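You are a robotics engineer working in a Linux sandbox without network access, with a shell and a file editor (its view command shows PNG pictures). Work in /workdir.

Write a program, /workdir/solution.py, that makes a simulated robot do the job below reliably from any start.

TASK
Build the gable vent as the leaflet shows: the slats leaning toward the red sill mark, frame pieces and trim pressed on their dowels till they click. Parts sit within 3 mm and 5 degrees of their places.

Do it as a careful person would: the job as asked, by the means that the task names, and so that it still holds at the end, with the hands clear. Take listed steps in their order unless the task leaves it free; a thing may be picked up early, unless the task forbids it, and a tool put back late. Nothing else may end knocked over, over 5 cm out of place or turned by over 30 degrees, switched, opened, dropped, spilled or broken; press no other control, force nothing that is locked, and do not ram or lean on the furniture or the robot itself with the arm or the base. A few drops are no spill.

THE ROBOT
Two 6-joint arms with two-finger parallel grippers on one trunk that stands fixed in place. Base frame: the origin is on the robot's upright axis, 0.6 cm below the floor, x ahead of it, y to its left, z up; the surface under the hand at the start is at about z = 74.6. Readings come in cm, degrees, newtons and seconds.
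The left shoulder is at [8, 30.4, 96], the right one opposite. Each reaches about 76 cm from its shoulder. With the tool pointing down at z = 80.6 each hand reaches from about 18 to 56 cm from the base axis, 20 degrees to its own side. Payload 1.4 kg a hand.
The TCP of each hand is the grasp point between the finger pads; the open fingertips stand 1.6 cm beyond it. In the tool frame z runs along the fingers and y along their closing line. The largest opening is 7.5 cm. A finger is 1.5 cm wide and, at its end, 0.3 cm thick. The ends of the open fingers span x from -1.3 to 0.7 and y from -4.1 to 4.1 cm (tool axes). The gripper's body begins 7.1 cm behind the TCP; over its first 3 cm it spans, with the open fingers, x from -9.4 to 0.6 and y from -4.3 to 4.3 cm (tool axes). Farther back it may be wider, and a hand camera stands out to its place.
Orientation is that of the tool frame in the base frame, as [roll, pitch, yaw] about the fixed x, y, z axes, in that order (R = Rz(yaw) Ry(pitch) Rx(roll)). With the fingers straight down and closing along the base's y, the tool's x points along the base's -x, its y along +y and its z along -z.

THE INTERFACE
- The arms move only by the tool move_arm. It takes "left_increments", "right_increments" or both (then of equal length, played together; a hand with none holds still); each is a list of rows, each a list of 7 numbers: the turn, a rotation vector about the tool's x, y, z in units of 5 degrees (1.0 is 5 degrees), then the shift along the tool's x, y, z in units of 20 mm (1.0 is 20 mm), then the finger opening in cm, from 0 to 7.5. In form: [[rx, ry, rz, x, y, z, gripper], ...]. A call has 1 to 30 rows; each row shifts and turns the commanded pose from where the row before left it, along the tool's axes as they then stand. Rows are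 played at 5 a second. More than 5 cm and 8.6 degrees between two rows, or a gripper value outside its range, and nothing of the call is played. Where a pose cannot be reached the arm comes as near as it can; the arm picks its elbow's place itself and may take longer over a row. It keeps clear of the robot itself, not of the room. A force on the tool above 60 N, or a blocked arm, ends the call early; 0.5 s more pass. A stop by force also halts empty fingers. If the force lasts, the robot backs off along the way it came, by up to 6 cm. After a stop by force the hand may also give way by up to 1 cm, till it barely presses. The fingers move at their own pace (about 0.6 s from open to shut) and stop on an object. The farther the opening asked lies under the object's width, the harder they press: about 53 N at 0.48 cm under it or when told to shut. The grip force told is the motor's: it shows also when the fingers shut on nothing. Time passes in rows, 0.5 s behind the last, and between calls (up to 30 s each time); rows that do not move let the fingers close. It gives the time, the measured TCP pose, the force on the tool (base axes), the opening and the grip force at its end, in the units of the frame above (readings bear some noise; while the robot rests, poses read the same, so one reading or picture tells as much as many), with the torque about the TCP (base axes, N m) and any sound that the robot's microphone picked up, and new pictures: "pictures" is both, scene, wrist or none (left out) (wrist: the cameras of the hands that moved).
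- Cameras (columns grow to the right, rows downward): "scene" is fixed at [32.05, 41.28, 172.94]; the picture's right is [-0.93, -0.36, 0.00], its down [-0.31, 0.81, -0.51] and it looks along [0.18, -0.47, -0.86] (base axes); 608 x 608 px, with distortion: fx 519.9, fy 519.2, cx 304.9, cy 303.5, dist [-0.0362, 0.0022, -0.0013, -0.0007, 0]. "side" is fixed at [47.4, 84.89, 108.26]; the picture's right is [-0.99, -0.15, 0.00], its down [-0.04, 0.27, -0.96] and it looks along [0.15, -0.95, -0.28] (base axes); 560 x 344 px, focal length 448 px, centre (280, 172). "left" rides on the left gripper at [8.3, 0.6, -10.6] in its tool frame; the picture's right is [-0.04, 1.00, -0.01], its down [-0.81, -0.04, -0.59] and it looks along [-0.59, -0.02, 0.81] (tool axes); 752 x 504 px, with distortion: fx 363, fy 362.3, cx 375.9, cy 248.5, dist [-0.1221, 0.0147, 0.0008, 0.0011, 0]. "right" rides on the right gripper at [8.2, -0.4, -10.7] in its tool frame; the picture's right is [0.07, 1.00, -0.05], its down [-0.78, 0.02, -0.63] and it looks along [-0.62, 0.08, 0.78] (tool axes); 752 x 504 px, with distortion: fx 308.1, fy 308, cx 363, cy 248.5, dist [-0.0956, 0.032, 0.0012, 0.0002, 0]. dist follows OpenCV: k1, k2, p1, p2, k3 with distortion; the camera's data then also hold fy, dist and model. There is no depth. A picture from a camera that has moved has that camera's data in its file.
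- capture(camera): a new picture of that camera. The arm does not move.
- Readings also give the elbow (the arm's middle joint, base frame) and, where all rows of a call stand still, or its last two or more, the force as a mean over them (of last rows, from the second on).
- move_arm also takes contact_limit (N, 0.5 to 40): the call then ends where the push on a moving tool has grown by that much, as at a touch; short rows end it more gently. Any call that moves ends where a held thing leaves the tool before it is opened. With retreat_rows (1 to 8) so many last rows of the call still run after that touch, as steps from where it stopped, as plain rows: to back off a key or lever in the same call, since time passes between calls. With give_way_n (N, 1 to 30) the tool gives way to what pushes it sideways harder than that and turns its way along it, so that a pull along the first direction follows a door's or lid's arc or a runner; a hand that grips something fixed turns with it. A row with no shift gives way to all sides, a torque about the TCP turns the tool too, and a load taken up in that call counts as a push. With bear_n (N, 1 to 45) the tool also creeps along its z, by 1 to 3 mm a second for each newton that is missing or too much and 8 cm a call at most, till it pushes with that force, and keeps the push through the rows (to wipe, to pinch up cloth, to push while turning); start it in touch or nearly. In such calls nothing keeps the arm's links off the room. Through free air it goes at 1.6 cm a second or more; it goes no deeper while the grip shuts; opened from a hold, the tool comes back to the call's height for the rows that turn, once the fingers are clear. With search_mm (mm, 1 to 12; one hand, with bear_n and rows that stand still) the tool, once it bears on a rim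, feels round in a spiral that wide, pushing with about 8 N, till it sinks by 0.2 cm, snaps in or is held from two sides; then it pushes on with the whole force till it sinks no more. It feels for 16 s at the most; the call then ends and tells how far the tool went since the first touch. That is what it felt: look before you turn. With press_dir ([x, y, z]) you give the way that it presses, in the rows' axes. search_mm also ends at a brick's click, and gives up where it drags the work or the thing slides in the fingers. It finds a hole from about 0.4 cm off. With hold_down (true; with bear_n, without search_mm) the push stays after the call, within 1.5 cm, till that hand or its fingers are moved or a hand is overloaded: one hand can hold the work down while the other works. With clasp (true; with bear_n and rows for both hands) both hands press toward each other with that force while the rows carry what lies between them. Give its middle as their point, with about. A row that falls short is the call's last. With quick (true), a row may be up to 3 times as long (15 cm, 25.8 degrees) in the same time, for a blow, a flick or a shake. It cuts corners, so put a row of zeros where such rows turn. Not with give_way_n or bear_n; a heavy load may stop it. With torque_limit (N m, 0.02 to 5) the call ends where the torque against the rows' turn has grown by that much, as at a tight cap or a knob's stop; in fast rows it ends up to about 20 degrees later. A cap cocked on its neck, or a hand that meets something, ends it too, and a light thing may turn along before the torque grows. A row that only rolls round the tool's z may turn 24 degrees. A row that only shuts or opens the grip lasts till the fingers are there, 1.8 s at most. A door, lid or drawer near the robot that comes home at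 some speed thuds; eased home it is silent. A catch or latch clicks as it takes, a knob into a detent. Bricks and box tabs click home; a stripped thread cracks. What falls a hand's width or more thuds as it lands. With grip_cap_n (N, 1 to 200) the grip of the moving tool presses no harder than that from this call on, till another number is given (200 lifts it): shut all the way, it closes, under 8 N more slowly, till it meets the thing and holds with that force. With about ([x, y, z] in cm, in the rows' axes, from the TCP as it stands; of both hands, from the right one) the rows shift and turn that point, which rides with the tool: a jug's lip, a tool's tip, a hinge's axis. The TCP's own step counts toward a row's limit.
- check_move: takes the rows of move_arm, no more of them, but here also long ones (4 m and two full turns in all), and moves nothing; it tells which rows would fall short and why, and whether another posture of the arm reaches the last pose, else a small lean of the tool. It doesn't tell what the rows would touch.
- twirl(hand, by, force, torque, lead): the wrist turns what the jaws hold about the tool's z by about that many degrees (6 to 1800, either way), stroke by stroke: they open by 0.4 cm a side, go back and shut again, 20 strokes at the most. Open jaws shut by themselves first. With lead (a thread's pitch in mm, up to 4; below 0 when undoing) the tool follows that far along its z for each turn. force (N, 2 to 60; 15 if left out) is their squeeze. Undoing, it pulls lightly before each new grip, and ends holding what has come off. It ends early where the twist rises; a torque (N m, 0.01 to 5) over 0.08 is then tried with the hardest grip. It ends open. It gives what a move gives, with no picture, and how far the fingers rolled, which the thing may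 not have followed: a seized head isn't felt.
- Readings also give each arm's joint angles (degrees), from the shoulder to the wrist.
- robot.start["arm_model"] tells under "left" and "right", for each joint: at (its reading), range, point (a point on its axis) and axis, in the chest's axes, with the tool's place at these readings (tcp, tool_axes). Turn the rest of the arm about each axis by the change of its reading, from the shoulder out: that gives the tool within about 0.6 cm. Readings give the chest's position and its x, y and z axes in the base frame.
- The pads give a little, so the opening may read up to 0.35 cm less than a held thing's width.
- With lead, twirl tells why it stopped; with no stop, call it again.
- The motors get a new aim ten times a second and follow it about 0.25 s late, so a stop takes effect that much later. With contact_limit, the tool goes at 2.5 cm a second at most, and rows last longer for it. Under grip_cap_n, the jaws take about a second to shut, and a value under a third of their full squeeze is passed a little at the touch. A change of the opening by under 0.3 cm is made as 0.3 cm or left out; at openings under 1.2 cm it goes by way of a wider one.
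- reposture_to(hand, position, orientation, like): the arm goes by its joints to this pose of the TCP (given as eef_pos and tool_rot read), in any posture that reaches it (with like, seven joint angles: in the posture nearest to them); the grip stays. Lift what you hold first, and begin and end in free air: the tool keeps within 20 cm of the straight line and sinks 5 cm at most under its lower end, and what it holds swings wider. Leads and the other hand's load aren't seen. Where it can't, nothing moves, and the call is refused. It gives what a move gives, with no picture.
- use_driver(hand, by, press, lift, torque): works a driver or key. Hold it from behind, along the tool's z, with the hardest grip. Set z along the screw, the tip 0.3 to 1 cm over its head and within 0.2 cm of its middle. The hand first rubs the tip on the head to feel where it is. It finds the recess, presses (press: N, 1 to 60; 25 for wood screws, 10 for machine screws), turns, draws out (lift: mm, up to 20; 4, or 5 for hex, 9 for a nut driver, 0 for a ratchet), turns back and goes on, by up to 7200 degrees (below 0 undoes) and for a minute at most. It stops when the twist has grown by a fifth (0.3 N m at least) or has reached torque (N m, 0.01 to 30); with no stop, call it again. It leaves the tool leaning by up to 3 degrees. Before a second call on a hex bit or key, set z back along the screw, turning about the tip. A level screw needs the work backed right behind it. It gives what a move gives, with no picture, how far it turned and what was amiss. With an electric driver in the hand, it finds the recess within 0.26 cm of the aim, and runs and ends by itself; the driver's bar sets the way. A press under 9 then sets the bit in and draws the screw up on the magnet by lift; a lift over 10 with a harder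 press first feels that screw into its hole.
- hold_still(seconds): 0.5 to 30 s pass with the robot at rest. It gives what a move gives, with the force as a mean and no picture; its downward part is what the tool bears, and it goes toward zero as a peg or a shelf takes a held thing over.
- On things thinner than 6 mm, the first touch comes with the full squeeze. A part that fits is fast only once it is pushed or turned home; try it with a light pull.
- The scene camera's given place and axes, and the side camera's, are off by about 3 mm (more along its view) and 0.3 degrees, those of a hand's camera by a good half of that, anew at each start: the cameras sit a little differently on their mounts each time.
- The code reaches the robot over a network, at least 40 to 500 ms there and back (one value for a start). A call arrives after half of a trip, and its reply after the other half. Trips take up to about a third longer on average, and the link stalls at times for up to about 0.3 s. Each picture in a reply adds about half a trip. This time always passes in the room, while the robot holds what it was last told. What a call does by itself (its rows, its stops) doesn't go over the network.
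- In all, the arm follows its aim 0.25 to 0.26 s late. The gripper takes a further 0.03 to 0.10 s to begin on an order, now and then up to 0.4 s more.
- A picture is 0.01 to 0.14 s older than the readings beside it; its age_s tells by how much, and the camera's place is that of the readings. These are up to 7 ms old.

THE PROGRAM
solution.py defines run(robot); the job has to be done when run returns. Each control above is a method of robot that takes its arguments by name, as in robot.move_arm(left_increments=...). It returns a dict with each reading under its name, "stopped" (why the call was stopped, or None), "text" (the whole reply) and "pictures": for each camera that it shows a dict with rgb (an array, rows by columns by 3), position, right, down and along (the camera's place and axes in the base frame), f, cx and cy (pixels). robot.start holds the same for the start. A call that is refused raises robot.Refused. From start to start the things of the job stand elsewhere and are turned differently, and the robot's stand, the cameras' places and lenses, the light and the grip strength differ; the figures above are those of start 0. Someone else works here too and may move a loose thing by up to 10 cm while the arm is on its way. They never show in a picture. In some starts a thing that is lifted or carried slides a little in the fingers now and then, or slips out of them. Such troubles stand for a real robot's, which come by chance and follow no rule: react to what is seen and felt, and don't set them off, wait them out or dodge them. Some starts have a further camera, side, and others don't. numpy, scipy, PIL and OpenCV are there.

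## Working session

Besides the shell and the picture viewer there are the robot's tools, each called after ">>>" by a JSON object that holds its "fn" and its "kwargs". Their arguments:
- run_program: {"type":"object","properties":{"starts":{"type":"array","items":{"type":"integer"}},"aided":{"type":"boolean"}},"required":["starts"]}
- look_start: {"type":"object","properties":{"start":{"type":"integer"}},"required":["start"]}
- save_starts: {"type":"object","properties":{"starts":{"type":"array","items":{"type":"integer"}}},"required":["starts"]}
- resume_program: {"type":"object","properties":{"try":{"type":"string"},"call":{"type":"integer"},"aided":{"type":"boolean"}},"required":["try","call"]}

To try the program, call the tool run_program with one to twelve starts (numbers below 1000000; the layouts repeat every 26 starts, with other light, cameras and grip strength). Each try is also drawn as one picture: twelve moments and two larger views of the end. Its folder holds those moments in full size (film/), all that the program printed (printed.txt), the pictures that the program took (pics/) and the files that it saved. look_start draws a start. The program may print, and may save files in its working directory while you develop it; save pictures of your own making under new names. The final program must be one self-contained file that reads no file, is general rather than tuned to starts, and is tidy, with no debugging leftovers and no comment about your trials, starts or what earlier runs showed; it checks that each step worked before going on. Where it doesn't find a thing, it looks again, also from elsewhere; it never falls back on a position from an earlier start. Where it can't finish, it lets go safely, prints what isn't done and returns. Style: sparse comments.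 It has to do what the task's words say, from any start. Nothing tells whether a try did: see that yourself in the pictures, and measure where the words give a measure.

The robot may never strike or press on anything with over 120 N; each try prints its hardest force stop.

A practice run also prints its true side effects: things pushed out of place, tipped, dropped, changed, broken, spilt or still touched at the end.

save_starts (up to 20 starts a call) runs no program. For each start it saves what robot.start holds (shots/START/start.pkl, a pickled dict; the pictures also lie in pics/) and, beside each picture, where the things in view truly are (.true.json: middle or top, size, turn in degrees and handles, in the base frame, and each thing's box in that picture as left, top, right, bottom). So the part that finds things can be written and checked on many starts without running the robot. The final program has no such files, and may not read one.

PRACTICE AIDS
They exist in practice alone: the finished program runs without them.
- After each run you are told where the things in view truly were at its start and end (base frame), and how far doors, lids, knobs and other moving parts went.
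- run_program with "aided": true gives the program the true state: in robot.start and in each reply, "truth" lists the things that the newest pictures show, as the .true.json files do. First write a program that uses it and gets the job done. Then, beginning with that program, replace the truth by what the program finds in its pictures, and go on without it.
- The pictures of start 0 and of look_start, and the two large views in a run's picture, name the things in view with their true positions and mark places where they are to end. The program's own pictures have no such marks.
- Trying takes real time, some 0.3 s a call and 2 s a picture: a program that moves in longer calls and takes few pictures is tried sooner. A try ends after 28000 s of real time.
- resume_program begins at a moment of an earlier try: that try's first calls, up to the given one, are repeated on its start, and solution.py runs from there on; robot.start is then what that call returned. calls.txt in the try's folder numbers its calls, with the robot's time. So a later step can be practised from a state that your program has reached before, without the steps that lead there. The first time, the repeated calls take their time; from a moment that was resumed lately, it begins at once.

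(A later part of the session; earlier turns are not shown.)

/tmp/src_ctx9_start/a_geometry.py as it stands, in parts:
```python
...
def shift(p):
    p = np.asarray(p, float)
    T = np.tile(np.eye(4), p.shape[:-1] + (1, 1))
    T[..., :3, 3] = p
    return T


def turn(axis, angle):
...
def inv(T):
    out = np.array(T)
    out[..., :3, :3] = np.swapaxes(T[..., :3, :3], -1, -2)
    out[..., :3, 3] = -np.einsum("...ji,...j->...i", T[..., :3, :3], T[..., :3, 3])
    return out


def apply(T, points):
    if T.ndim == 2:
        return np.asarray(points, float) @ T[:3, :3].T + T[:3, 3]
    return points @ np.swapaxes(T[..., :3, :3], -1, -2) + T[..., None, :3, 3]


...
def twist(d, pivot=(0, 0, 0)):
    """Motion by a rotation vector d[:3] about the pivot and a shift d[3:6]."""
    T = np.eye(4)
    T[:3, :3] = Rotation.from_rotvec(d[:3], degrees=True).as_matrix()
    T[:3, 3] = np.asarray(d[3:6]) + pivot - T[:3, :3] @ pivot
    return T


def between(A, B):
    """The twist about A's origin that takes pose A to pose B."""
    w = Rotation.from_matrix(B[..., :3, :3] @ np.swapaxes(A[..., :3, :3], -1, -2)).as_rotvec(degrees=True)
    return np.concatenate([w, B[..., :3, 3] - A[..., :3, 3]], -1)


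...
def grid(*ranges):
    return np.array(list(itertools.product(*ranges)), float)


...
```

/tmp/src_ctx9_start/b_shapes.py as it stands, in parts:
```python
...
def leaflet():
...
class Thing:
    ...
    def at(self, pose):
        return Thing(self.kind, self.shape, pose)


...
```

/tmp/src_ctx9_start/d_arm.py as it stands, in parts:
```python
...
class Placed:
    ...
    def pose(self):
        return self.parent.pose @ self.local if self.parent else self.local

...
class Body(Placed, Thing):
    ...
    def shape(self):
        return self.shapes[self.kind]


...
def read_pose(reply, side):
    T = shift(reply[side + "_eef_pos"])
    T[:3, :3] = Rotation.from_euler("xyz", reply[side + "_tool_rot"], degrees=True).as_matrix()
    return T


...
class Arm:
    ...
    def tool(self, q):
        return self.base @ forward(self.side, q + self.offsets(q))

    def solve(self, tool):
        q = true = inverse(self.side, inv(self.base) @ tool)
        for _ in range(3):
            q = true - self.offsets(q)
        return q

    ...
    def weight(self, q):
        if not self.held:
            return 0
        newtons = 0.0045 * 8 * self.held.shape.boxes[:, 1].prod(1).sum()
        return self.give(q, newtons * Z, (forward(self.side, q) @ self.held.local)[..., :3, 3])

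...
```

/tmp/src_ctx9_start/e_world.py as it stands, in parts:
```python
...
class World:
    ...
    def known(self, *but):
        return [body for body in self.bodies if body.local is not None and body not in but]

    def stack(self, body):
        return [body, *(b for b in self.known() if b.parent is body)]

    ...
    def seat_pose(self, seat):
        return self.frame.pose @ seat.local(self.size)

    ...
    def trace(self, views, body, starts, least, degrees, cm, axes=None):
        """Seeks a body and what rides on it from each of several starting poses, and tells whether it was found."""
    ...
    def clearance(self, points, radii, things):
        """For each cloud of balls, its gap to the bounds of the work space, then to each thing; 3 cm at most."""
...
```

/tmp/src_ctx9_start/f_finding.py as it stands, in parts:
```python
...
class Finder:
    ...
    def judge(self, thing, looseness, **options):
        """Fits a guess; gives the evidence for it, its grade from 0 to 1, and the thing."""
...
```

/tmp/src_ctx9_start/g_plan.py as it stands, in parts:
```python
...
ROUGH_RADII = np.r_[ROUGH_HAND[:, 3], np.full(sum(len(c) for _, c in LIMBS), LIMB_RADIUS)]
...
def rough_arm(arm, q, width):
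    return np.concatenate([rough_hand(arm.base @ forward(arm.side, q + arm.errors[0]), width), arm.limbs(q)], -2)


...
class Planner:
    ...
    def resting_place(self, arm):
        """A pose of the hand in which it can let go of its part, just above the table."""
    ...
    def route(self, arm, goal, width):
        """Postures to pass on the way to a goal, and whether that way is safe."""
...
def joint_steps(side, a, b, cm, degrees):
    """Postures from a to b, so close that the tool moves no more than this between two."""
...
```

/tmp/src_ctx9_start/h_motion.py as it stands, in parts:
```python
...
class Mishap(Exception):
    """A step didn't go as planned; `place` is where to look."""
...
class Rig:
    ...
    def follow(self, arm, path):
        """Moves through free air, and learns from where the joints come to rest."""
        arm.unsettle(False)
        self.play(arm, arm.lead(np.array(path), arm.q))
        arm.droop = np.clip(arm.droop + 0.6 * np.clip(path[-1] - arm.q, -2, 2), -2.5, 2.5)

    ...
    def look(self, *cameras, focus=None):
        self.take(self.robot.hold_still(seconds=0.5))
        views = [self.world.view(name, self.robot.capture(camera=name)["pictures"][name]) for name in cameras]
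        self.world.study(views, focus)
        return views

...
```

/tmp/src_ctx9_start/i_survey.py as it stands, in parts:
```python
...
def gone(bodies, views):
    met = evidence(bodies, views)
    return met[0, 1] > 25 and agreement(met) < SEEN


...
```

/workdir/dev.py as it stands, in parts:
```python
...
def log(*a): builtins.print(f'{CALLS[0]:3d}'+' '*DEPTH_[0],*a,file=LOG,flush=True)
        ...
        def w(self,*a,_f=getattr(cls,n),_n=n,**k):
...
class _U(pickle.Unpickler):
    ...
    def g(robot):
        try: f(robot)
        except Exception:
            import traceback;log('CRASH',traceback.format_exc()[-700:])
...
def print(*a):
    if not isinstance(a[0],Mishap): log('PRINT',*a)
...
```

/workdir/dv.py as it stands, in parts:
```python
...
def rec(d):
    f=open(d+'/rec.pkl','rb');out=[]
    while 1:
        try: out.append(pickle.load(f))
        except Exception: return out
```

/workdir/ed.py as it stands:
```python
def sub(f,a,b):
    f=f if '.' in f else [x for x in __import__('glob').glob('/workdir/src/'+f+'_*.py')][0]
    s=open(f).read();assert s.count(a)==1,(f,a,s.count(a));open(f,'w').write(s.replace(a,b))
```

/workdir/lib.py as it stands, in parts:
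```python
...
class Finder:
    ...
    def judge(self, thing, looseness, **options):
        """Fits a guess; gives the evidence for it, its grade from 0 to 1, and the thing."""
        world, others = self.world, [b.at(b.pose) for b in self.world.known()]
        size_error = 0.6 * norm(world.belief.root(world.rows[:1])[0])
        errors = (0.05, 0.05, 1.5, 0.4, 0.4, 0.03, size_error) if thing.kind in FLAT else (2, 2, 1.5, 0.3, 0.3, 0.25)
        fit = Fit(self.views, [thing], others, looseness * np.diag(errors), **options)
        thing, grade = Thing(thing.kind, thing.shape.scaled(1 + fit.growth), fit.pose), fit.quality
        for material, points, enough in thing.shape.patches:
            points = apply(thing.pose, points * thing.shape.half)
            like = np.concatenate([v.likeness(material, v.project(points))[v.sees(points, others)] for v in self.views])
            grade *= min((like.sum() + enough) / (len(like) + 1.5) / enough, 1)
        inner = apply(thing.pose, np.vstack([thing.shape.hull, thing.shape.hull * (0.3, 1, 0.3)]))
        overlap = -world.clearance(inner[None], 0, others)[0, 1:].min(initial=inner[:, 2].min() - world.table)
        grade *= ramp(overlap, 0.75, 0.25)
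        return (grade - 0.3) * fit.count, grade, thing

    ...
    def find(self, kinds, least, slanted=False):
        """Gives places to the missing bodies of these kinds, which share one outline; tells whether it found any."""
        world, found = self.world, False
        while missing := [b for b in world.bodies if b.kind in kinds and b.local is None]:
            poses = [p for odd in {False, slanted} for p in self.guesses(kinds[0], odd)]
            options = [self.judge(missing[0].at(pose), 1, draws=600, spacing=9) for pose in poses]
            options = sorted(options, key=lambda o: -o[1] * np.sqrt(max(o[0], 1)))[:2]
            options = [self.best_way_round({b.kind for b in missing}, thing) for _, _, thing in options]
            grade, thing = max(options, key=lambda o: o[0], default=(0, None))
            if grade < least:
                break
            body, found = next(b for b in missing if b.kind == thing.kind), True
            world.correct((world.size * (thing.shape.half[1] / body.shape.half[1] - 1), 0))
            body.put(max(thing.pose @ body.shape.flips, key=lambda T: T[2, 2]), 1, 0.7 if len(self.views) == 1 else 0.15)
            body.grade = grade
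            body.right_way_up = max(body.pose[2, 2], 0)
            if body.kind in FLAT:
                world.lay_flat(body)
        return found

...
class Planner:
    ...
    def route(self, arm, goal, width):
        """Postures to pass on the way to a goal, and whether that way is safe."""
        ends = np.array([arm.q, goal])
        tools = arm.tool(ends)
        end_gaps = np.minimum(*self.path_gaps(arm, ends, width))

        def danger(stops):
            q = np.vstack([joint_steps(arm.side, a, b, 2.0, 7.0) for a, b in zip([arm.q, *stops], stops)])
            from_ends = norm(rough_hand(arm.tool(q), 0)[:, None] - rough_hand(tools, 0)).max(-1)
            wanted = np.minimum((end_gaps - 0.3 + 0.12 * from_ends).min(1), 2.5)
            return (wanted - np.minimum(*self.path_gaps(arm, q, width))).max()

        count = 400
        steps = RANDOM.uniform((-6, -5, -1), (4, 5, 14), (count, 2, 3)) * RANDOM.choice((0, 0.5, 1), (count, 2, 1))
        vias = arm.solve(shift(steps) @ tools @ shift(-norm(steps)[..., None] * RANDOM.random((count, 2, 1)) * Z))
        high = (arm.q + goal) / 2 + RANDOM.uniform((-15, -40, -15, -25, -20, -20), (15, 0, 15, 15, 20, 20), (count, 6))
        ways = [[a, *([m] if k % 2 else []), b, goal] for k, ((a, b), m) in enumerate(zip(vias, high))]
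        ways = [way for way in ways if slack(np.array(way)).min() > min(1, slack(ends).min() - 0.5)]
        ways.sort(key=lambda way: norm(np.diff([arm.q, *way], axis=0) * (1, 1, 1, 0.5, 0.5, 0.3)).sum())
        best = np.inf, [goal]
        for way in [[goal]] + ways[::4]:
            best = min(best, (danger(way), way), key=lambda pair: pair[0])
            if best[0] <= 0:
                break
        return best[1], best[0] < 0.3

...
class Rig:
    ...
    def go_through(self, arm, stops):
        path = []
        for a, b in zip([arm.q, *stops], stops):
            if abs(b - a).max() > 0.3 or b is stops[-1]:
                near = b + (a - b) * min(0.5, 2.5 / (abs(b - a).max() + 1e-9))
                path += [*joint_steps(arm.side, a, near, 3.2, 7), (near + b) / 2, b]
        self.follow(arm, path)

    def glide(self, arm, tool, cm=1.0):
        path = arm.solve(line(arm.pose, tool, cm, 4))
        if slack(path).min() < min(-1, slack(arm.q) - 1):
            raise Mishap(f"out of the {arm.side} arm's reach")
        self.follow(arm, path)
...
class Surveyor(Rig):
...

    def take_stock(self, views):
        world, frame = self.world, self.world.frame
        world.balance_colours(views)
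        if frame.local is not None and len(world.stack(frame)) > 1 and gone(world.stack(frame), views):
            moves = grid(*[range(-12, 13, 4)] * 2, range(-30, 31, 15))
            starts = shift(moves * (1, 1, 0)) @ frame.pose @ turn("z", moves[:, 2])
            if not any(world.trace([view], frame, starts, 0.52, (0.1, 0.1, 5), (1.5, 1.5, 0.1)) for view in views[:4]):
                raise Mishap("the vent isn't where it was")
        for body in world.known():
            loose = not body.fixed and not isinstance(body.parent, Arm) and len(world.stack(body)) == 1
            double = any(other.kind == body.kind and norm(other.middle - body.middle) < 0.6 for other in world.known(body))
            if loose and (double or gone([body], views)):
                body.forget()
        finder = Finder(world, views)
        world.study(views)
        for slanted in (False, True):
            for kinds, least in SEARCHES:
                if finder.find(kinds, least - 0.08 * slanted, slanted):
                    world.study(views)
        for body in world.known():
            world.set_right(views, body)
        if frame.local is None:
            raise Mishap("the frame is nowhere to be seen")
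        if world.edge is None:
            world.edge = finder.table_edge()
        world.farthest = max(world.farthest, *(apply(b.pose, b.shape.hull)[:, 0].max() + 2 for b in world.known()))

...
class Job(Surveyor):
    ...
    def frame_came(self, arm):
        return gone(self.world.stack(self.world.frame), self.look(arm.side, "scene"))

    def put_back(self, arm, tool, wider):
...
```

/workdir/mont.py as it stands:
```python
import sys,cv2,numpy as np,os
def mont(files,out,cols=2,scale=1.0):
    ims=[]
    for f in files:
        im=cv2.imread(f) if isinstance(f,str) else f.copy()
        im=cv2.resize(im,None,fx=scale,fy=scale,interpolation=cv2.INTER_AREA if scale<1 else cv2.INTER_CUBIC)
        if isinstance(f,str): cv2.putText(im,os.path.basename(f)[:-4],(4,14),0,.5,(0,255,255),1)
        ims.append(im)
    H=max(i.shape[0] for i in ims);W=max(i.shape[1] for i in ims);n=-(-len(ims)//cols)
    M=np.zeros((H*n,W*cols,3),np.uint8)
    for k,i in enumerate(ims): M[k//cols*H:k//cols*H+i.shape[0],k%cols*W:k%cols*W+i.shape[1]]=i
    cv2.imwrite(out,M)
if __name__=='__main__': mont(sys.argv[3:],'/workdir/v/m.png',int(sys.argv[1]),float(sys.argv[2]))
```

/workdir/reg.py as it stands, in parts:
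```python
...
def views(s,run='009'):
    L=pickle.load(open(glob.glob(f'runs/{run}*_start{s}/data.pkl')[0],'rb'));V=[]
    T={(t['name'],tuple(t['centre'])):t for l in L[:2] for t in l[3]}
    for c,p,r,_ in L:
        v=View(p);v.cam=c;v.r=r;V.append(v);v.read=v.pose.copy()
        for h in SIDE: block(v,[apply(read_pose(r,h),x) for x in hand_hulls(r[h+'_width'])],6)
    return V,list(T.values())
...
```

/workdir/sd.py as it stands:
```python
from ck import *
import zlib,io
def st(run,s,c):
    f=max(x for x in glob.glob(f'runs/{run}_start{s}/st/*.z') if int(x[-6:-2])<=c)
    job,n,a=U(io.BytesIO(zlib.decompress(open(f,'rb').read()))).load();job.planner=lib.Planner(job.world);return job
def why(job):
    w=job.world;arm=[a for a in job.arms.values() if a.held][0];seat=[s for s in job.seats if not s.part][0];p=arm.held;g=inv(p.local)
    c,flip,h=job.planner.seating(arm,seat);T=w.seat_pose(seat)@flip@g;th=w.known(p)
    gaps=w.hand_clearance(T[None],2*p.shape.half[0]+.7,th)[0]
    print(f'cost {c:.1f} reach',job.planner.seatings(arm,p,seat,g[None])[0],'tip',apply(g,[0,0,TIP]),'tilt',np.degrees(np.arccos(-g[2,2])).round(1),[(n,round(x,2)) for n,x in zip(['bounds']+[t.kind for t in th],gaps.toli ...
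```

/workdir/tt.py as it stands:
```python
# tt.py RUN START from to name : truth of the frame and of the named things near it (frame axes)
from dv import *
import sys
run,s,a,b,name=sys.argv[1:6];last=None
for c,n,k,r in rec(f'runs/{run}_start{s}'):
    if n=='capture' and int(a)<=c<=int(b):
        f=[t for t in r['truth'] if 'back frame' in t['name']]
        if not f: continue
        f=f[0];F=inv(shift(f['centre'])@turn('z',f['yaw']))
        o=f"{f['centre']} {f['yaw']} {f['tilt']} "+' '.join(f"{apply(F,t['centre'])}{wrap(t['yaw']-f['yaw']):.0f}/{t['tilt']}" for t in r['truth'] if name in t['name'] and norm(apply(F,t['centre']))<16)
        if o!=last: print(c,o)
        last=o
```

```bash
cd /workdir && cat > /tmp/e.py <<'E'
from dv import *
np.set_printoptions(precision=2,suppress=True,linewidth=200)
side='right';C=None;P=None
for c,n,k,r in rec('runs/030_start41'):
    if n=='move_arm' and side+'_increments' in k:
        M=read_pose(r,side)
        if C is None: C=M;continue
        for row in k[side+'_increments']:
            T=twist(np.array(row[:6])*(5,5,5,2,2,2));C=C@T
        if c==69: print(np.array(k[side+'_increments']))
        if c==71: print(np.array(k[side+'_increments'])[:5])
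        P=shift([44.7,5.7,77.2])
        if 28<=c<=135: print(c,between(P,M@inv(C)@P),between(C,M),r[side+'_width'])
E
python3 - < /tmp/e.py
```

```text
28 [ 0.69 -1.29 -1.11  1.57  0.09  0.92] [ 0.69 -1.29 -1.11  0.05 -0.27  0.39] 7.5
31 [-0.13  0.28 -1.02  0.79 -0.53 -0.23] [-0.13  0.28 -1.02  0.52 -0.38 -0.16] 7.5
34 [-0.77 -0.65 -0.06  0.41 -0.63  0.14] [-0.77 -0.65 -0.06  0.2  -0.42  0.57] 7.5
37 [-0.72 -0.41  0.24  0.31 -0.58 -0.5 ] [-0.72 -0.41  0.24  0.4  -0.41  0.06] 7.5
40 [ 0.15 -0.02 -0.32  0.24 -0.07  0.28] [ 0.15 -0.02 -0.32 -0.03 -0.1   0.16] 7.5
41 [ 0.23 -1.44 -0.31  1.02 -0.53  0.76] [ 0.23 -1.44 -0.31  0.81 -0.62  0.99] 5.2
45 [-0.36 -0.22 -0.54  0.55 -0.68  0.62] [-0.36 -0.22 -0.54  0.3  -0.81  0.84] 5.2
46 [-0.33 -0.58 -0.5   0.78 -0.64  0.57] [-0.33 -0.58 -0.5   0.54 -0.77  0.87] 5.2
47 [-0.25  0.53 -0.37  0.42 -0.55 -0.41] [-0.25  0.53 -0.37  0.26 -0.64 -0.42] 5.2
48 [-0.33  1.06 -0.38  0.13 -0.53 -0.74] [-0.33  1.06 -0.38 -0.01 -0.62 -0.87] 5.2
49 [ 0.14 -1.31 -0.48  1.02 -0.35  0.95] [ 0.14 -1.31 -0.48  0.8  -0.47  1.23] 5.2
50 [ 0.31 -1.46 -0.53  1.06 -0.32  0.85] [ 0.31 -1.46 -0.53  0.84 -0.45  1.06] 5.2
51 [ 0.19 -1.19 -0.61  1.06 -0.37  0.84] [ 0.19 -1.19 -0.61  0.79 -0.53  1.05] 5.2
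52 [-0.09 -1.2  -0.61  1.05 -0.32  0.69] [-0.09 -1.2  -0.61  0.78 -0.48  1.03] 3.59
53 [-0.86  2.96  3.48 -1.74 -0.54 -0.57] [-0.86  2.96  3.48 -0.98 -0.55 -0.37] 3.65
54 [-0.67  1.64  0.95 -0.57 -0.34 -0.22] [-0.67  1.64  0.95 -0.36 -0.35 -0.06] 5.16
55 [-0.92  0.41 -0.31  0.6  -0.71 -0.89] [-0.92  0.41 -0.31  0.61 -0.55 -0.71] 5.15
59 [-1.06  0.1  -1.02  0.7  -0.5  -0.53] [-1.06  0.1  -1.02  0.44 -0.4  -0.25] 5.66
60 [-1.06  0.1  -1.02  0.7  -0.51 -0.53] [-1.06  0.1  -1.02  0.44 -0.41 -0.25] 5.66
64 [-0.13 -1.29 -1.05  1.3  -0.6   1.11] [-0.13 -1.29 -1.05  1.04 -0.56  1.09] 5.66
65 [-0.62 -0.55 -0.73  0.75 -0.86  0.53] [-0.62 -0.55 -0.73  0.58 -0.83  0.67] 5.66
66 [-0.01 -1.74 -0.26  1.22 -0.47  1.2 ] [-0.01 -1.74 -0.26  1.19 -0.46  1.14] 5.66
67 [-0.12 -1.44 -0.42  1.11 -0.56  0.86] [-0.12 -1.44 -0.42  1.03 -0.55  0.84] 5.66
68 [-0.15 -1.35 -0.41  1.09 -0.53  0.73] [-0.15 -1.35 -0.41  1.02 -0.52  0.72] 3.61
[[ 0.87 -0.01  0.57 -0.59 -0.89 -0.39  0.  ]
 [ 0.18  0.06  0.73 -0.37 -0.05  0.06  0.  ]
 [ 0.06  0.03  0.75 -0.36  0.05  0.06  0.  ]
 [ 0.01  0.07  0.76 -0.32  0.1   0.06  0.  ]
 [ 0.08  0.03  0.75 -0.3   0.03  0.06  0.  ]
 [ 0.1   0.02  0.75 -0.32  0.    0.06  0.  ]
 [ 0.1   0.02  0.75 -0.26 -0.01  0.05  0.  ]
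 [ 0.1   0.02  0.75 -0.26 -0.02  0.05  0.  ]
 [ 0.1   0.02  0.74 -0.26 -0.03  0.05  0.  ]
 [ 0.1   0.02  0.74 -0.26 -0.04  0.05  0.  ]
 [ 0.1   0.02  0.75 -0.29  0.02  0.06  0.  ]
 [ 0.1   0.02  0.74 -0.29  0.02  0.06  0.  ]
 [ 0.1   0.02  0.74 -0.31  0.09  0.06  0.  ]
 [ 0.1   0.02  0.74 -0.3   0.08  0.06  0.  ]
 [ 0.1   0.02  0.74 -0.25  0.18  0.05  0.  ]
 [ 0.1   0.02  0.74 -0.24  0.17  0.05  0.  ]
 [ 0.1   0.02  0.74 -0.19  0.2   0.04  0.  ]
 [ 0.1   0.02  0.74 -0.18  0.18  0.04  0.  ]
 [ 0.1   0.03  0.74 -0.08  0.24  0.02  0.  ]
 [ 0.1   0.03  0.74 -0.07  0.22  0.02  0.  ]
 [ 0.1   0.03  0.74 -0.01  0.22  0.01  0.  ]
 [ 0.1   0.03  0.74  0.01  0.2   0.01  0.  ]
 [ 0.1   0.03  0.74  0.09  0.16 -0.06  0.  ]
 [ 0.08 -0.02  0.75  0.05  0.14 -0.21  0.  ]
 [-0.   -0.18  0.76 -0.13  0.14 -0.19  0.  ]
 [ 0.08 -0.01  0.75  0.07  0.04 -0.    0.  ]
 [ 0.11  0.02  0.77  0.07 -0.14 -0.    0.  ]
 [ 0.12  0.02  0.78  0.05 -0.19 -0.    0.  ]
 [ 0.    0.    0.    0.   -0.    0.    0.  ]]
69 [ 0.89 -2.33  3.51  1.37  0.57 -0.59] [ 0.89 -2.33  3.51  1.38  0.47 -0.66] 3.68
70 [ 1.12 -2.61  4.56  1.39  0.78 -0.68] [ 1.12 -2.61  4.56  1.41  0.66 -0.75] 5.66
[[-0.2  -0.44  0.21 -1.11 -0.84 -1.23  5.64]
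 [-0.18 -0.27  0.21 -0.83 -0.78 -1.02  5.64]
 [-0.09 -0.33  0.2  -0.81 -0.85 -1.02  5.64]
 [-0.07 -0.34  0.2  -0.76 -0.88 -1.01  5.64]
 [-0.05 -0.35  0.19 -0.71 -0.9  -1.    5.64]]
71 [ 1.55 -2.36  4.18  0.79  0.06  0.56] [ 1.55 -2.36  4.18  2.49 -2.09 -1.28] 5.66
81 [ 1.06 -2.92  3.66  1.12 -0.58  0.67] [ 1.06 -2.92  3.66  1.47 -1.    0.23] 7.46
84 [ 1.47 -2.76  3.75  0.97 -0.3   0.88] [ 1.47 -2.76  3.75  0.49 -0.82  0.69] 7.46
87 [ 1.09 -2.14  4.65  0.58 -0.26 -0.09] [ 1.09 -2.14  4.65  2.8  -2.13 -1.48] 7.46
88 [ 1.3  -2.37  3.79  0.66 -0.55  0.74] [ 1.3  -2.37  3.79  1.36 -1.25  0.06] 6.86
92 [ 0.62 -2.92  4.12  0.79 -0.33  0.61] [ 0.62 -2.92  4.12  1.72 -0.97  0.02] 6.86
93 [ 1.04 -3.25  4.45  0.75 -0.24  0.61] [ 1.04 -3.25  4.45  1.74 -0.94 -0.13] 6.86
94 [ 0.95 -3.34  4.76  0.65 -0.28  0.46] [ 0.95 -3.34  4.76  1.7  -1.02 -0.27] 6.86
95 [ 1.09 -3.37  4.98  0.78 -0.1   0.69] [ 1.09 -3.37  4.98  1.89 -0.88 -0.08] 6.86
96 [ 1.13 -3.33  4.66  0.85 -0.05  1.  ] [ 1.13 -3.33  4.66  1.95 -0.74  0.24] 6.86
97 [ 1.31 -3.31  4.27  0.9  -0.09  0.91] [ 1.31 -3.31  4.27  1.92 -0.72  0.1 ] 6.86
98 [ 1.38 -3.22  4.39  0.83 -0.06  0.85] [ 1.38 -3.22  4.39  1.88 -0.72  0.03] 6.86
99 [ 1.32 -3.53  4.38  0.97 -0.08  0.88] [ 1.32 -3.53  4.38  2.02 -0.74  0.03] 4.3
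100 [ 0.61 -1.4   5.96  0.25 -0.08 -1.09] [ 0.61 -1.4   5.96  1.52 -1.13 -1.47] 4.3
101 [ 0.9  -1.7   5.05  0.46 -0.16 -0.7 ] [ 0.9  -1.7   5.05  1.52 -1.07 -1.2 ] 6.8
102 [ 0.31 -1.99  4.47  0.47 -0.72 -0.79] [ 0.31 -1.99  4.47  1.06 -1.59 -1.22] 6.8
106 [ 1.25 -2.67  4.62  0.84 -0.28  0.75] [ 1.25 -2.67  4.62 -0.06 -0.53  0.85] 5.69
110 [ 0.79 -2.66  4.16  0.52 -0.3   0.76] [ 0.79 -2.66  4.16 -0.2  -0.37  0.85] 5.69
111 [ 1.73 -3.13  4.23  0.87  0.03  0.68] [ 1.73 -3.13  4.23  0.15 -0.15  0.83] 5.69
112 [ 1.61 -2.82  4.31  0.81 -0.07  0.67] [ 1.61 -2.82  4.31  0.11 -0.26  0.81] 5.69
113 [ 1.28 -2.48  4.36  0.75 -0.34  0.47] [ 1.28 -2.48  4.36  0.06 -0.49  0.58] 5.69
114 [ 1.41 -2.78  4.28  0.56 -0.15  0.87] [ 1.41 -2.78  4.28 -0.05 -0.15  1.08] 5.69
115 [ 1.56 -3.05  4.24  0.78 -0.15  0.81] [ 1.56 -3.05  4.24  0.2  -0.2   0.99] 5.69
116 [ 1.4  -2.71  4.48  0.71 -0.24  0.46] [ 1.4  -2.71  4.48  0.11 -0.28  0.62] 5.69
117 [ 1.4  -2.71  4.48  0.7  -0.24  0.46] [ 1.4  -2.71  4.48  0.1  -0.28  0.62] 5.69
118 [ 1.13 -2.15  4.62  0.82 -0.3  -0.51] [ 1.13 -2.15  4.62  0.17 -0.71 -0.54] 5.69
119 [ 1.39 -2.2   4.1   0.77 -0.17  0.44] [ 1.39 -2.2   4.1   2.51 -2.17 -1.22] 5.69
129 [ 1.   -2.11  3.57  0.43 -0.91  0.49] [ 1.   -2.11  3.57  0.19 -0.92  0.55] 7.5
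132 [ 1.33 -1.85  4.34  0.23 -0.57  0.5 ] [ 1.33 -1.85  4.34 -0.24 -0.37  0.73] 7.5
135 [ 0.67 -2.84  4.69  0.91 -0.58  0.33] [ 0.67 -2.84  4.69  2.67 -2.21 -0.91] 7.5
```

```bash
cd /workdir && cat ck.py && cat > /tmp/e.py <<'E'
from sd import *
np.set_printoptions(precision=2,suppress=True,linewidth=200)
job=st('030',41,178);w=job.world;P=job.planner;arm=job.arms['left'];p=arm.held
print(arm.q,arm.pose[:3,3],p.pose, job.arms['right'].q)
things=[b for b in w.known(p)]
names=['bounds']+[t.kind for t in things]
def gaps(q):
    a=w.clearance(rough_arm(arm,q,arm.width),ROUGH_RADII,things);b=w.clearance(apply(arm.tool(q)@p.local,p.shape.hull),0,things)
    for k in range(len(q)): print(q[k],names[a[k].argmin()],a[k].min().round(2),names[b[k].argmin()],b[k].min().round(2))
gaps(arm.q[None])
for i in range(3):
    T=P.resting_place(arm);g=arm.solve(shift(8*Z)@T);print('goal',(T@p.local)[:3,3]);gaps(g[None])
    s,safe=P.route(arm,g,arm.width);print(safe,len(s))
gaps(np.vstack([joint_steps('left',a,b,2,7) for a,b in zip([arm.q,*s],s)]))
E
python3 - < /tmp/e.py
```

```text
from dv import *
import lib,sys
class U(pickle.Unpickler):
    def persistent_load(s,n): return getattr(lib,n)
def ck(run,s,n=None):
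    fs=sorted(glob.glob(f'runs/{run}_start{s}/ck_*.pkl'),key=lambda f:(f[:9],-int(f.split('ck_')[1][:-4])))
    return U(open(f'runs/{run}_start{s}/ck_{n}.pkl' if n else fs[-1],'rb')).load()[0]
[ -55.13   26.69   29.96  -70.     39.24 -110.1 ] [39.76  8.4  85.15] [[ 0.39  0.92 -0.   49.68]
 [-0.92  0.39 -0.   12.56]
 [-0.    0.    1.   85.02]
 [ 0.    0.    0.    1.  ]] [-24.22 -32.56  16.72 -44.6    3.41   1.93]
[ -55.13   26.69   29.96  -70.     39.24 -110.1 ] bounds 3.0 bounds 3.0
goal [46.81 48.89 77.46]
[ 60.43  28.72  24.17 -58.48 -41.18  88.92] bounds 3.0 bounds 3.0
False 4
goal [47.9  49.2  77.46]
[ 59.2   31.31  19.83 -56.5  -41.2   88.57] bounds 3.0 bounds 3.0
True 4
goal [48.55 49.64 77.46]
[ 58.68  32.31  18.13 -56.38 -41.17  89.43] bounds 3.0 bounds 3.0
False 4
[ -55.82   24.99   27.98  -65.75   39.33 -109.2 ] bounds 3.0 bounds 3.0
[ -56.52   23.29   26.01  -61.49   39.43 -108.3 ] bounds 3.0 bounds 3.0
[ -57.22   21.6    24.03  -57.24   39.52 -107.39] bounds 3.0 bounds 3.0
[ -57.91   19.9    22.06  -52.98   39.61 -106.49] bounds 3.0 bounds 3.0
[ -58.61   18.2    20.08  -48.73   39.7  -105.59] bounds 3.0 bounds 3.0
[ -59.31   16.5    18.11  -44.48   39.79 -104.69] bounds 3.0 bounds 3.0
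[ -60.     14.8    16.13  -40.22   39.88 -103.79] bounds 3.0 bounds 3.0
[-57.76  13.96  16.5  -41.52  37.77 -99.89] bounds 3.0 bounds 3.0
[-55.52  13.13  16.87 -42.81  35.66 -95.98] bounds 3.0 bounds 3.0
[-53.27  12.29  17.23 -44.1   33.55 -92.08] bounds 3.0 bounds 3.0
[-51.03  11.45  17.6  -45.39  31.44 -88.18] bounds 3.0 bounds 3.0
[-48.78  10.62  17.97 -46.69  29.33 -84.28] bounds 3.0 bounds 3.0
[-46.54   9.78  18.33 -47.98  27.22 -80.38] bounds 3.0 bounds 3.0
[-44.3    8.94  18.7  -49.27  25.11 -76.48] bounds 3.0 bounds 3.0
[-42.05   8.11  19.07 -50.56  23.   -72.58] bounds 3.0 bounds 3.0
[-39.81   7.27  19.43 -51.86  20.89 -68.68] bounds 3.0 bounds 3.0
[-37.57   6.43  19.8  -53.15  18.78 -64.78] bounds 3.0 bounds 3.0
[-35.32   5.6   20.17 -54.44  16.67 -60.88] bounds 3.0 long trim 2.72
[-33.08   4.76  20.53 -55.73  14.56 -56.97] bounds 3.0 long trim 1.56
[-30.84   3.92  20.9  -57.02  12.45 -53.07] bounds 3.0 long trim 0.51
[-28.59   3.09  21.27 -58.32  10.34 -49.17] bounds 3.0 long trim -0.22
[-26.35   2.25  21.64 -59.61   8.23 -45.27] bounds 3.0 long trim -0.05
[-24.11   1.41  22.   -60.9    6.12 -41.37] bounds 3.0 long trim -0.4
[-21.86   0.58  22.37 -62.19   4.01 -37.47] bounds 3.0 board -0.36
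[-19.62  -0.26  22.74 -63.49   1.9  -33.57] bounds 3.0 long trim -0.48
[-17.38  -1.1   23.1  -64.78  -0.21 -29.67] bounds 3.0 long trim -0.59
[-15.13  -1.93  23.47 -66.07  -2.32 -25.77] bounds 3.0 long trim -0.57
[-12.89  -2.77  23.84 -67.36  -4.43 -21.86] bounds 3.0 long trim -0.47
[-10.65  -3.61  24.2  -68.66  -6.54 -17.96] bounds 3.0 board -0.38
[ -8.4   -4.44  24.57 -69.95  -8.65 -14.06] bounds 3.0 long trim -0.09
[ -6.16  -5.28  24.94 -71.24 -10.76 -10.16] bounds 3.0 right jamb -0.91
[ -3.91  -6.12  25.31 -72.53 -12.87  -6.26] bounds 3.0 right jamb -1.1
[ -1.67  -6.95  25.67 -73.83 -14.98  -2.36] bounds 3.0 right jamb -0.95
[  0.57  -7.79  26.04 -75.12 -17.09   1.54] bounds 3.0 right jamb -1.03
[  2.82  -8.63  26.41 -76.41 -19.2    5.44] bounds 3.0 right jamb -0.11
[  5.36  -7.53  26.36 -75.09 -20.12   8.66] bounds 3.0 right jamb -0.48
[  7.9   -6.42  26.32 -73.76 -21.03  11.88] bounds 3.0 right jamb -0.41
[ 10.44  -5.32  26.28 -72.44 -21.95  15.1 ] bounds 3.0 right jamb -0.32
[ 12.99  -4.22  26.24 -71.11 -22.86  18.31] bounds 3.0 right jamb -0.44
[ 15.53  -3.12  26.2  -69.79 -23.78  21.53] bounds 3.0 right jamb -0.53
[ 18.07  -2.02  26.16 -68.46 -24.69  24.75] bounds 3.0 right jamb -0.6
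[ 20.61  -0.92  26.12 -67.14 -25.61  27.97] bounds 3.0 right jamb -0.67
[ 23.15   0.19  26.07 -65.81 -26.52  31.18] bounds 3.0 right jamb -0.76
[ 25.7    1.29  26.03 -64.49 -27.44  34.4 ] bounds 3.0 right jamb -0.6
[ 28.24   2.39  25.99 -63.16 -28.35  37.62] bounds 3.0 right jamb -0.11
[ 30.78   3.49  25.95 -61.84 -29.27  40.84] bounds 3.0 right jamb 0.47
[ 33.32   4.59  25.91 -60.51 -30.18  44.05] bounds 3.0 right jamb 1.1
[ 35.87   5.69  25.87 -59.19 -31.1   47.27] bounds 3.0 right jamb 1.78
[ 38.41   6.79  25.83 -57.86 -32.01  50.49] bounds 3.0 right jamb 2.59
[ 40.95   7.9   25.78 -56.54 -32.93  53.71] bounds 3.0 bounds 3.0
[ 43.49   9.    25.74 -55.21 -33.84  56.92] bounds 3.0 bounds 3.0
[ 46.04  10.1   25.7  -53.89 -34.76  60.14] bounds 3.0 bounds 3.0
[ 48.58  11.2   25.66 -52.56 -35.68  63.36] bounds 3.0 bounds 3.0
[ 51.12  12.3   25.62 -51.24 -36.59  66.58] bounds 3.0 bounds 3.0
[ 53.66  13.4   25.58 -49.91 -37.51  69.79] bounds 3.0 bounds 3.0
[ 56.2   14.51  25.54 -48.59 -38.42  73.01] bounds 3.0 bounds 3.0
[ 58.75  15.61  25.49 -47.26 -39.34  76.23] bounds 3.0 bounds 3.0
[ 61.29  16.71  25.45 -45.94 -40.25  79.45] bounds 3.0 bounds 3.0
[ 63.83  17.81  25.41 -44.61 -41.17  82.66] bounds 3.0 bounds 3.0
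[ 62.8   20.71  23.96 -46.97 -41.17  84.02] bounds 3.0 bounds 3.0
[ 61.77  23.61  22.5  -49.32 -41.17  85.37] bounds 3.0 bounds 3.0
[ 60.74  26.51  21.04 -51.67 -41.17  86.72] bounds 3.0 bounds 3.0
[ 59.71  29.41  19.59 -54.03 -41.17  88.08] bounds 3.0 bounds 3.0
[ 58.68  32.31  18.13 -56.38 -41.17  89.43] bounds 3.0 bounds 3.0
```

```bash
cd /workdir && ./lb 030 31 40; grep -n "felt\|offs" runs/030_start31/log.txt | awk '{print}' | sed -n 14,50p | cut -c1-90
```

```text
== 030_start31 40:su<r7(42,-4,-12)<l3..p! 132:rija<r16..p! 185:hera<r7...p! 244:sira<r19<l10....p! 340:sl5<r3...
  388 the frame has moved |Tf(43,-2,-10)<r3.
  472 the frame has moved |vfff(44,1,-10)<r3.
  560 the frame has moved |Tff(45,4,-9)<r4.
  671 the frame has moved |f(46,7,-9)
  692 the slat isn't where it should be |(46,7,-9)
  711 the slat isn't where it should be |(46,7,-9)
  730 the slat isn't where it should be |(46,7,-9)
  749 the slat isn't where it should be |(46,7,-9)
  768 the slat isn't where it should be |f(46,7,-9)<r11.. 827:sl4<l17<r8.. 891:sl3<r3.T
  933 the frame has moved |Tff(47,11,-10)<r4.. 998:sl2<r4.. 1039:sl1<r7.. 1082:letr<l5..p! 1137:ritr<l11..........
  1270 the right trim doesn't go in |(47,11,-9)...p! 1332:hetr<r28<l15..p! 1404:sitr<r6...p! BUILT END1469
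264:294   offs [ 0.15 -0.88  5.54] [ 0.23 -1.03  3.72]
269:304   felt [-0.15 -0.22  1.28] [-0.15 -0.22  1.17]
272:308   offs [ 0.05 -0.03  1.14] [-0.06 -0.03  1.03]
274:316   felt [ 0.   -0.22  0.05] [ 0.02 -0.22 -0.06]
277:320   offs [-0.01  0.01  0.2 ] [-0.06  0.01  0.19]
303:356   offs [-0.02 -0.24  8.19] [-0.   -0.24  8.27]
308:366   felt [-3.37  0.83  2.66] [-3.55  0.83  2.69]
311:370   offs [-3.29 -0.07  2.59] [-3.32 -0.07  2.77]
312:371   felt [-3.22  0.28  1.57] [-3.27  0.28  1.49]
315:375   offs [-3.33  0.25  1.65] [-3.38  0.24  1.88]
316:376   felt [-2.97  0.39  1.84] [-2.98  0.39  1.8 ]
320:380    felt [-2.56  0.21  1.98] [-2.82  0.2   2.06]
388:451   offs [-0.03  0.27  8.24] [-0.1   0.27  8.49]
393:463   felt [-2.9   1.05  2.84] [-2.91  1.05  2.96]
397:467    felt [-1.81  0.76  3.17] [-1.79  0.76  3.12]
476:536   offs [ 0.16 -0.2   8.55] [ 0.2  -0.2   8.41]
481:548   felt [ 3.23 -1.01  2.83] [ 3.21 -1.01  2.75]
485:552    felt [ 2.09 -0.95  2.54] [ 2.09 -0.96  2.62]
576:651   offs [ 0.33 -0.01  8.55] [ 0.25 -0.01  8.6 ]
581:659   felt [ 2.83 -0.89  3.13] [ 2.81 -0.89  3.04]
585:663    felt [ 0.94 -0.66  3.02] [ 0.99 -0.66  3.08]
725:805   offs [1.63 0.27 8.76] [1.51 0.26 8.43]
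730:815   felt [-0.01  0.17 -0.13] [-0.    0.17 -0.06]
733:819   offs [ 0.16  0.04 -0.06] [ 0.15  0.04 -0.07]
736:824  felt [-0.02 -0.    0.04] [-0.03 -0.    0.01]
737:824  felt [-0.02 -0.    0.04] [-0.03 -0.    0.01]
770:868   offs [0.   0.32 8.21] [-0.08  0.32  8.4 ]
775:879   felt [-0.02 -0.08  0.02] [-0.03 -0.08 -0.01]
778:883   offs [-0.05  0.04  0.03] [-0.04  0.04  0.04]
781:888  felt [ 0.    0.   -0.02] [ 0.    0.   -0.01]
782:888  felt [ 0.    0.   -0.02] [ 0.    0.   -0.01]
802:910   offs [-0.32  0.07  8.37] [-0.35  0.07  8.66]
807:918   felt [-3.34  0.9   2.67] [-3.45  0.9   2.73]
814:925    felt [-2.89 -0.22  2.24] [-2.87 -0.22  2.09]
865:972   offs [-0.37  0.43  8.58] [-0.43  0.42  8.91]
870:986   felt [ 0.   -0.11  0.09] [ 0.03 -0.11  0.15]
873:990   offs [-0.02  0.2   0.22] [-0.01  0.2   0.31]
```

```bash
cd /workdir && for a in "355 380" "450 467" "535 552" "650 663" "908 925"; do python3 tt.py 030 31 $a slat; done; sed -n 303,322p runs/030_start31/log.txt; cat > /tmp/e.py <<'E'
import glob,re
import numpy as np
# first 'felt' after each slat mount in the recent runs
for d in sorted(glob.glob('runs/02[6-9]*')+glob.glob('runs/030*')):
    on=False;o=[]
    for l in open(d+'/log.txt'):
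        w=l.split()
        if len(w)>1 and w[1]=='mount': on='slat' in l
        if on and w[1]=='felt':
            v=np.array(re.findall(r'-?\d+\.\d*',l),float);on=False
            o.append('.' if abs(v[0])<.5 and v[2]<2 else f'[{w[0]}:{v[0]:.1f},{v[2]:.1f}]')
    print(d[5:],''.join(o))
E
python3 - < /tmp/e.py
```

```text
355 [41.7, -4.0, 75.7] -14.0 0 [-0.29  3.64  9.2 ]0/35
362 [41.7, -4.0, 75.7] -14.0 0 [0.17 4.27 7.8 ]-2/36
369 [43.1, -0.7, 75.7] -12.0 0 [-0.06  5.1   6.5 ]0/41
374 [43.1, -1.5, 75.7] -11.0 0 [0.09 5.82 5.7 ]0/40
379 [43.1, -2.2, 75.7] -10.0 0 [0.08 5.9  5.6 ]0/39
450 [43.4, -2.0, 75.7] -11.0 0 [0.01 8.35 2.4 ]0/36 [0.12 3.59 9.4 ]0/35
456 [43.4, -2.0, 75.7] -11.0 0 [0.01 8.35 2.4 ]0/36 [-0.05  4.47  8.  ]-2/36
466 [44.3, 0.9, 75.7] -10.0 0 [0.17 8.25 2.4 ]0/36 [0.12 5.1  6.5 ]0/39
535 [44.3, 0.8, 75.7] -10.0 0 [0.05 8.34 2.4 ]0/36 [0.18 3.59 9.5 ]-1/35
541 [44.3, 0.8, 75.7] -10.0 0 [0.05 8.34 2.4 ]0/36 [0.04 4.37 8.  ]-3/35
551 [45.5, 4.1, 75.7] -10.0 0 [-0.05  8.32  2.4 ]0/36 [-0.08  5.06  6.5 ]0/40
650 [45.4, 4.1, 75.7] -9.0 0 [0.21 8.23 2.4 ]0/36 [0.05 3.55 9.6 ]0/34
655 [45.4, 4.1, 75.7] -9.0 0 [0.21 8.23 2.4 ]0/36 [0.23 4.29 7.9 ]-3/35
662 [46.0, 6.7, 75.7] -9.0 0 [0.21 8.23 2.4 ]0/36 [0.01 5.06 6.6 ]0/38
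909 [45.9, 7.4, 75.7] -10.0 0 [-0.03  8.22  2.4 ]0/35 [-0.02  4.16  2.4 ]0/36 [ 0.01 -4.67  9.6 ]-1/36
914 [45.9, 7.4, 75.7] -10.0 0 [-0.03  8.22  2.4 ]0/35 [-0.02  4.16  2.4 ]0/36 [ 0.09 -3.94  8.  ]-3/35
921 [46.7, 10.3, 75.7] -10.0 0 [-0.14  8.3   2.4 ]0/36 [-0.02  4.16  2.4 ]0/36 [-0.09 -2.96  6.2 ]0/40
356   offs [-0.02 -0.24  8.19] [-0.   -0.24  8.27]
360   settle 0.12/0.12 in 3
363   see l fr82/70 SL90/64 
363   see r ri71/204 ra74/101 fr54/57 lo71/111 SL70/50 [-0.16  0.35 -0.05 -0.01  0.02  0.02]
364   settle 0.08/0.1 in 1
366   felt [-3.37  0.83  2.66] [-3.55  0.83  2.69]
370   see l le33/94 ra35/95 ri41/81 fr20/37 bo21/45 SL69/88 
370   see r ri64/147 ra22/77 fr50/98 lo70/130 SL58/49 [-0.29  0.52 -0.01 -0.03 -0.08  0.01]
370   offs [-3.29 -0.07  2.59] [-3.32 -0.07  2.77]
371   felt [-3.22  0.28  1.57] [-3.27  0.28  1.49]
375   see l le33/99 ra21/103 ri39/74 fr39/68 SL73/81 
375   see r ri67/126 ra25/89 fr37/107 lo71/137 bo27/82 SL70/46 [ 0.82  0.16 -0.2   0.    0.1   0.24]
375   offs [-3.33  0.25  1.65] [-3.38  0.24  1.88]
376   felt [-2.97  0.39  1.84] [-2.98  0.39  1.8 ]
380   see l ra32/108 fr18/86 le20/89 ri32/73 SL77/78 
380   see r ri47/123 ra20/105 fr39/99 le26/51 lo76/140 SL57/47 [ 0.81 -0.04  0.04 -0.   -0.02 -0.26]
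380   back_out R 
380    felt [-2.56  0.21  1.98] [-2.82  0.2   2.06]
382    frame_came R
385     see r ri41/232 fr39/79 ra9/54 bo17/91 lo43/70 
026_start0 ....[555:-0.1,3.2]
026_start1 ....[484:-0.2,3.0]
026_start2 [330:1.5,1.2]...[472:0.0,3.1]
026_start3 
026_start4 .[497:0.1,2.9]..[730:0.0,3.0]
026_start5 ....[887:-0.1,3.0][923:-0.2,3.0][986:0.1,3.0][1030:0.2,4.8]
026_start6 ...[567:-0.1,2.7]
026_start7 ....[509:0.1,3.1]
027_start12 ....[1117:0.1,3.1]
027_start15 ....[570:0.4,3.0]
027_start16 ....
027_start21 ....[513:-0.0,3.2]
027_start24 
027_start3 ....[480:-1.4,3.8][567:-0.8,4.2]
027_start4 
027_start6 ....[571:0.1,3.0]
028_start10 ....[543:-0.0,3.2]
028_start11 ....[588:-0.1,3.1]
028_start14 ....[524:-0.1,3.1]
028_start16 ....[578:-0.1,3.2]
028_start17 ....[559:-0.0,3.1]
028_start24 ....[570:-0.1,3.1]
028_start3 ....[482:0.0,3.1]
028_start4 ....[654:0.1,3.3]
028_start8 
028_start9 ....[555:0.1,3.0]
029_start19 ....[551:-0.1,3.0]
029_start20 ....[520:-2.1,4.4]
029_start22 ....[519:-0.0,3.2]
029_start23 ....[580:0.1,3.0]
029_start25 
029_start27 
029_start28 ....[542:0.1,3.3]
029_start34 ....[561:0.0,3.1]
029_start39 ....[474:0.1,3.2]
029_start44 ....[501:-0.0,3.1]
030_start26 .....[606:0.1,3.1]
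030_start31 [366:-3.4,2.7][463:-2.9,2.8][548:3.2,2.8][659:2.8,3.1]..[918:-3.3,2.7]..[1070:0.1,3.2]
030_start32 ....[542:-0.1,3.1]
030_start33 .....[632:0.2,3.0]
030_start38 ....[533:-0.1,3.0]
030_start41 
030_start47 ....[507:-0.1,3.1]
030_start49 ....[595:-1.2,4.9]
030_start51 ....[577:-0.1,3.2]
030_start53 ....[514:-0.1,3.1]
```

```bash
cd /workdir && cat > /tmp/e.py <<'E'
from ed import sub
sub('h','''                path += [*joint_steps(arm.side, a, near, 3.2, 7), (near + b) / 2, b]
        self.follow(arm, path)
''','''                path += [*joint_steps(arm.side, a, near, 3.2, 7), (near + b) / 2, b]
        self.follow(arm, path)
        aim = arm.q + arm.lag + arm.weight(arm.q)
        if abs(aim - arm.aim).max() > 2.2:  # the robot has changed its commanded pose, as it does after falling short
            arm.aim, arm.goal, arm.droop = aim, arm.q, np.zeros(6)
            self.follow(arm, path[-1:])
''')
sub('g','''RANDOM.uniform((-15, -40, -15, -25, -20, -20), (15, 0, 15, 15, 20, 20), (count, 6))''','''RANDOM.uniform((-15, -40, -35, -25, -20, -20), (15, 0, 15, 25, 20, 20), (count, 6))''')
sub('g','''for way in [[goal]] + ways[::4]:''','''for way in [[goal]] + ways[::4] + ways[1::2]:''')
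sub('f','''        inner = apply(thing.pose, np.vstack([thing.shape.hull, thing.shape.hull * (0.3, 1, 0.3)]))''',
'''        inner = apply(thing.pose, np.vstack([thing.shape.hull * (k, 0.95, k) for k in (1, 0.3)]))''')
sub('f','''            options = [self.judge(missing[0].at(pose), 1, draws=600, spacing=9) for pose in poses]
''','''            if world.edge is not None and world.frame.local is not None:
                poses += [world.seat_pose(seat) for seat in leaflet() if seat.kind in kinds]
            options = [self.judge(missing[0].at(pose), 1, draws=600, spacing=9) for pose in poses]
''')
sub('i','''        if frame.local is not None and len(world.stack(frame)) > 1 and gone(world.stack(frame), views):
            moves = grid(*[range(-12, 13, 4)] * 2, range(-30, 31, 15))
            starts = shift(moves * (1, 1, 0)) @ frame.pose @ turn("z", moves[:, 2])
            if not any(world.trace([view], frame, starts, 0.52, (0.1, 0.1, 5), (1.5, 1.5, 0.1)) for view in views[:4]):
                raise Mishap("the vent isn't where it was")
''','''        if frame.local is not None and len(world.stack(frame)) > 1 and gone(world.stack(frame), views):
            if not any(self.trace_frame([view]) for view in views[:4]):
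                raise Mishap("the vent isn't where it was")
''')
sub('i','''    def take_stock(self, views):
''','''    def trace_frame(self, views):
        frame, moves = self.world.frame, grid(*[range(-12, 13, 4)] * 2, range(-30, 31, 15))
        starts = shift(moves * (1, 1, 0)) @ frame.pose @ turn("z", moves[:, 2])
        return self.world.trace(views, frame, starts, 0.52, (0.1, 0.1, 5), (1.5, 1.5, 0.1))

    def take_stock(self, views):
''')
sub('j','''        return gone(self.world.stack(self.world.frame), self.look(arm.side, "scene"))
''','''        views = self.look(arm.side, "scene")
        return gone(self.world.stack(self.world.frame), views) and not self.trace_frame(views)
''')
E
python3 - < /tmp/e.py; ./lb 030 53 30; grep -n "short trim" runs/030_start53/log.txt | head -20 | cut -c1-150; grep "close_on short" runs/026_start1/log.txt runs/026_start2/log.txt runs/027_start6/log.txt runs/027_start15/log.txt runs/029_start28/log.txt runs/030_start32/log.txt
```

```text
== 030_start53 40:su<r9(40,-1,8)<l3....p! 128:rija<l5..p! 180:hera<r6...p! 237:sira<r21<l11...!. 325:sl5<r3.. 364:sl4<r3.. 404:sl3<r3.. 446:sl2<r5.. 488:sl1<r7.. 526:letr<l4.!. 564:ritr<l6.!. 600:hetr<r6.!. 633:sitr
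  633 no grasp on a short trim |(39,-1,8)<r32
  666 missed the short trim |f(39,-1,8)
  685 no grasp on a short trim |(39,-1,8)
  703 no grasp on a short trim |(39,-1,8)
  719 no grasp on a short trim |(39,-1,8)
  737 no grasp on a short trim |(39,-1,8)
  755 no grasp on a short trim |(39,-1,8)
  773 no grasp on a short trim |(39,-1,8)
  791 no grasp on a short trim |(39,-1,8)
  809 no grasp on a short trim |(39,-1,8)
  826 no grasp on a short trim |(39,-1,8)
  844 no grasp on a short trim |
  844 PRINT Stopping: no grasp on a short trim |
  844 PRINT Not done: sill trim | END844
490:600   close_on short trim@[ 40 -43  76] G(r c6.5 [ 1.  -0.1 16.6  1.   1.2  0.6  0. ])
519:633   MISHAP no grasp on a short trim
536:653   close_on short trim@[ 68 -38  75] G(r c32.7 [ -0.4   5.3 -57.5   0.6   0.6 -29.6   6.2])
541:666    MISHAP missed the short trim
554:685   found short trim@[ 70 -38  75] 0.78 [-0.01 -0.    1.  ]
564:685   MISHAP no grasp on a short trim
581:703   MISHAP no grasp on a short trim
598:719   MISHAP no grasp on a short trim
615:737   MISHAP no grasp on a short trim
632:755   MISHAP no grasp on a short trim
649:773   MISHAP no grasp on a short trim
666:791   MISHAP no grasp on a short trim
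683:809   MISHAP no grasp on a short trim
700:826   MISHAP no grasp on a short trim
717:844   MISHAP no grasp on a short trim
718:844 PRINT Stopping: no grasp on a short trim
runs/026_start1/log.txt:594   close_on short trim@[ 41 -43  76] G(r c6.0 [ -0.5  -0.  -19.1   0.8   0.9  -0.    0. ])
runs/026_start1/log.txt:647   close_on short trim@[ 68 -39  75] G(r c24.2 [ -0.6   4.6 -59.5   0.8   0.4 -32.5   0. ])
runs/026_start1/log.txt:685   close_on short trim@[44  9 89] G(l c8.4 [-0.7  1.4 27.6  0.9  1.   0.   0. ])
runs/026_start2/log.txt:553   close_on short trim@[ 39 -39  76] G(r c5.9 [-0.4  0.1 28.   0.8  0.8  0.1  0. ])
runs/026_start2/log.txt:632   close_on short trim@[ 69 -32  76] G(r c9.8 [ -0.8   0.3 -35.    0.7   1.3  -0.8   0. ])
runs/027_start6/log.txt:695   close_on short trim@[ 52 -43  76] G(r c5.5 [ -0.1   0.4 -15.4   1.    1.1   0.    0. ])
runs/027_start6/log.txt:754   close_on short trim@[ 66 -35  76] G(r c13.8 [ -0.3  -1.3 -41.6   0.9   0.9 -10.6   0. ])
runs/027_start15/log.txt:662   close_on short trim@[ 48 -50  76] G(r c5.4 [ -0.8   0.4 -16.6   0.9   1.2   0.    0. ])
runs/027_start15/log.txt:699   close_on short trim@[ 72 -49  76] G(r c16.9 [ -0.3   1.2 -47.3   0.7   0.4   3.9   0. ])
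runs/029_start28/log.txt:663   close_on short trim@[ 39 -39  76] G(r c7.8 [-0.1 -0.1 33.1  0.8  1.2  2.   0. ])
runs/029_start28/log.txt:733   close_on short trim@[ 68 -32  76] G(r c11.1 [ 0.6 -0.5 35.8  0.8  1.2  0.   0. ])
runs/029_start28/log.txt:766   close_on short trim@[ 68 -32  76] G(r c17.2 [  0.2  -0.5  37.3   0.7   1.2 -16.6   0. ])
runs/030_start32/log.txt:641   close_on short trim@[ 52 -43  76] G(r c7.3 [ -0.7   0.2 -21.5   0.8   1.2   0.3   0. ])
runs/030_start32/log.txt:690   close_on short trim@[ 67 -36  76] G(r c16.0 [ -0.5   2.6 -34.9   0.9   1.1  16.3   0.1])
```

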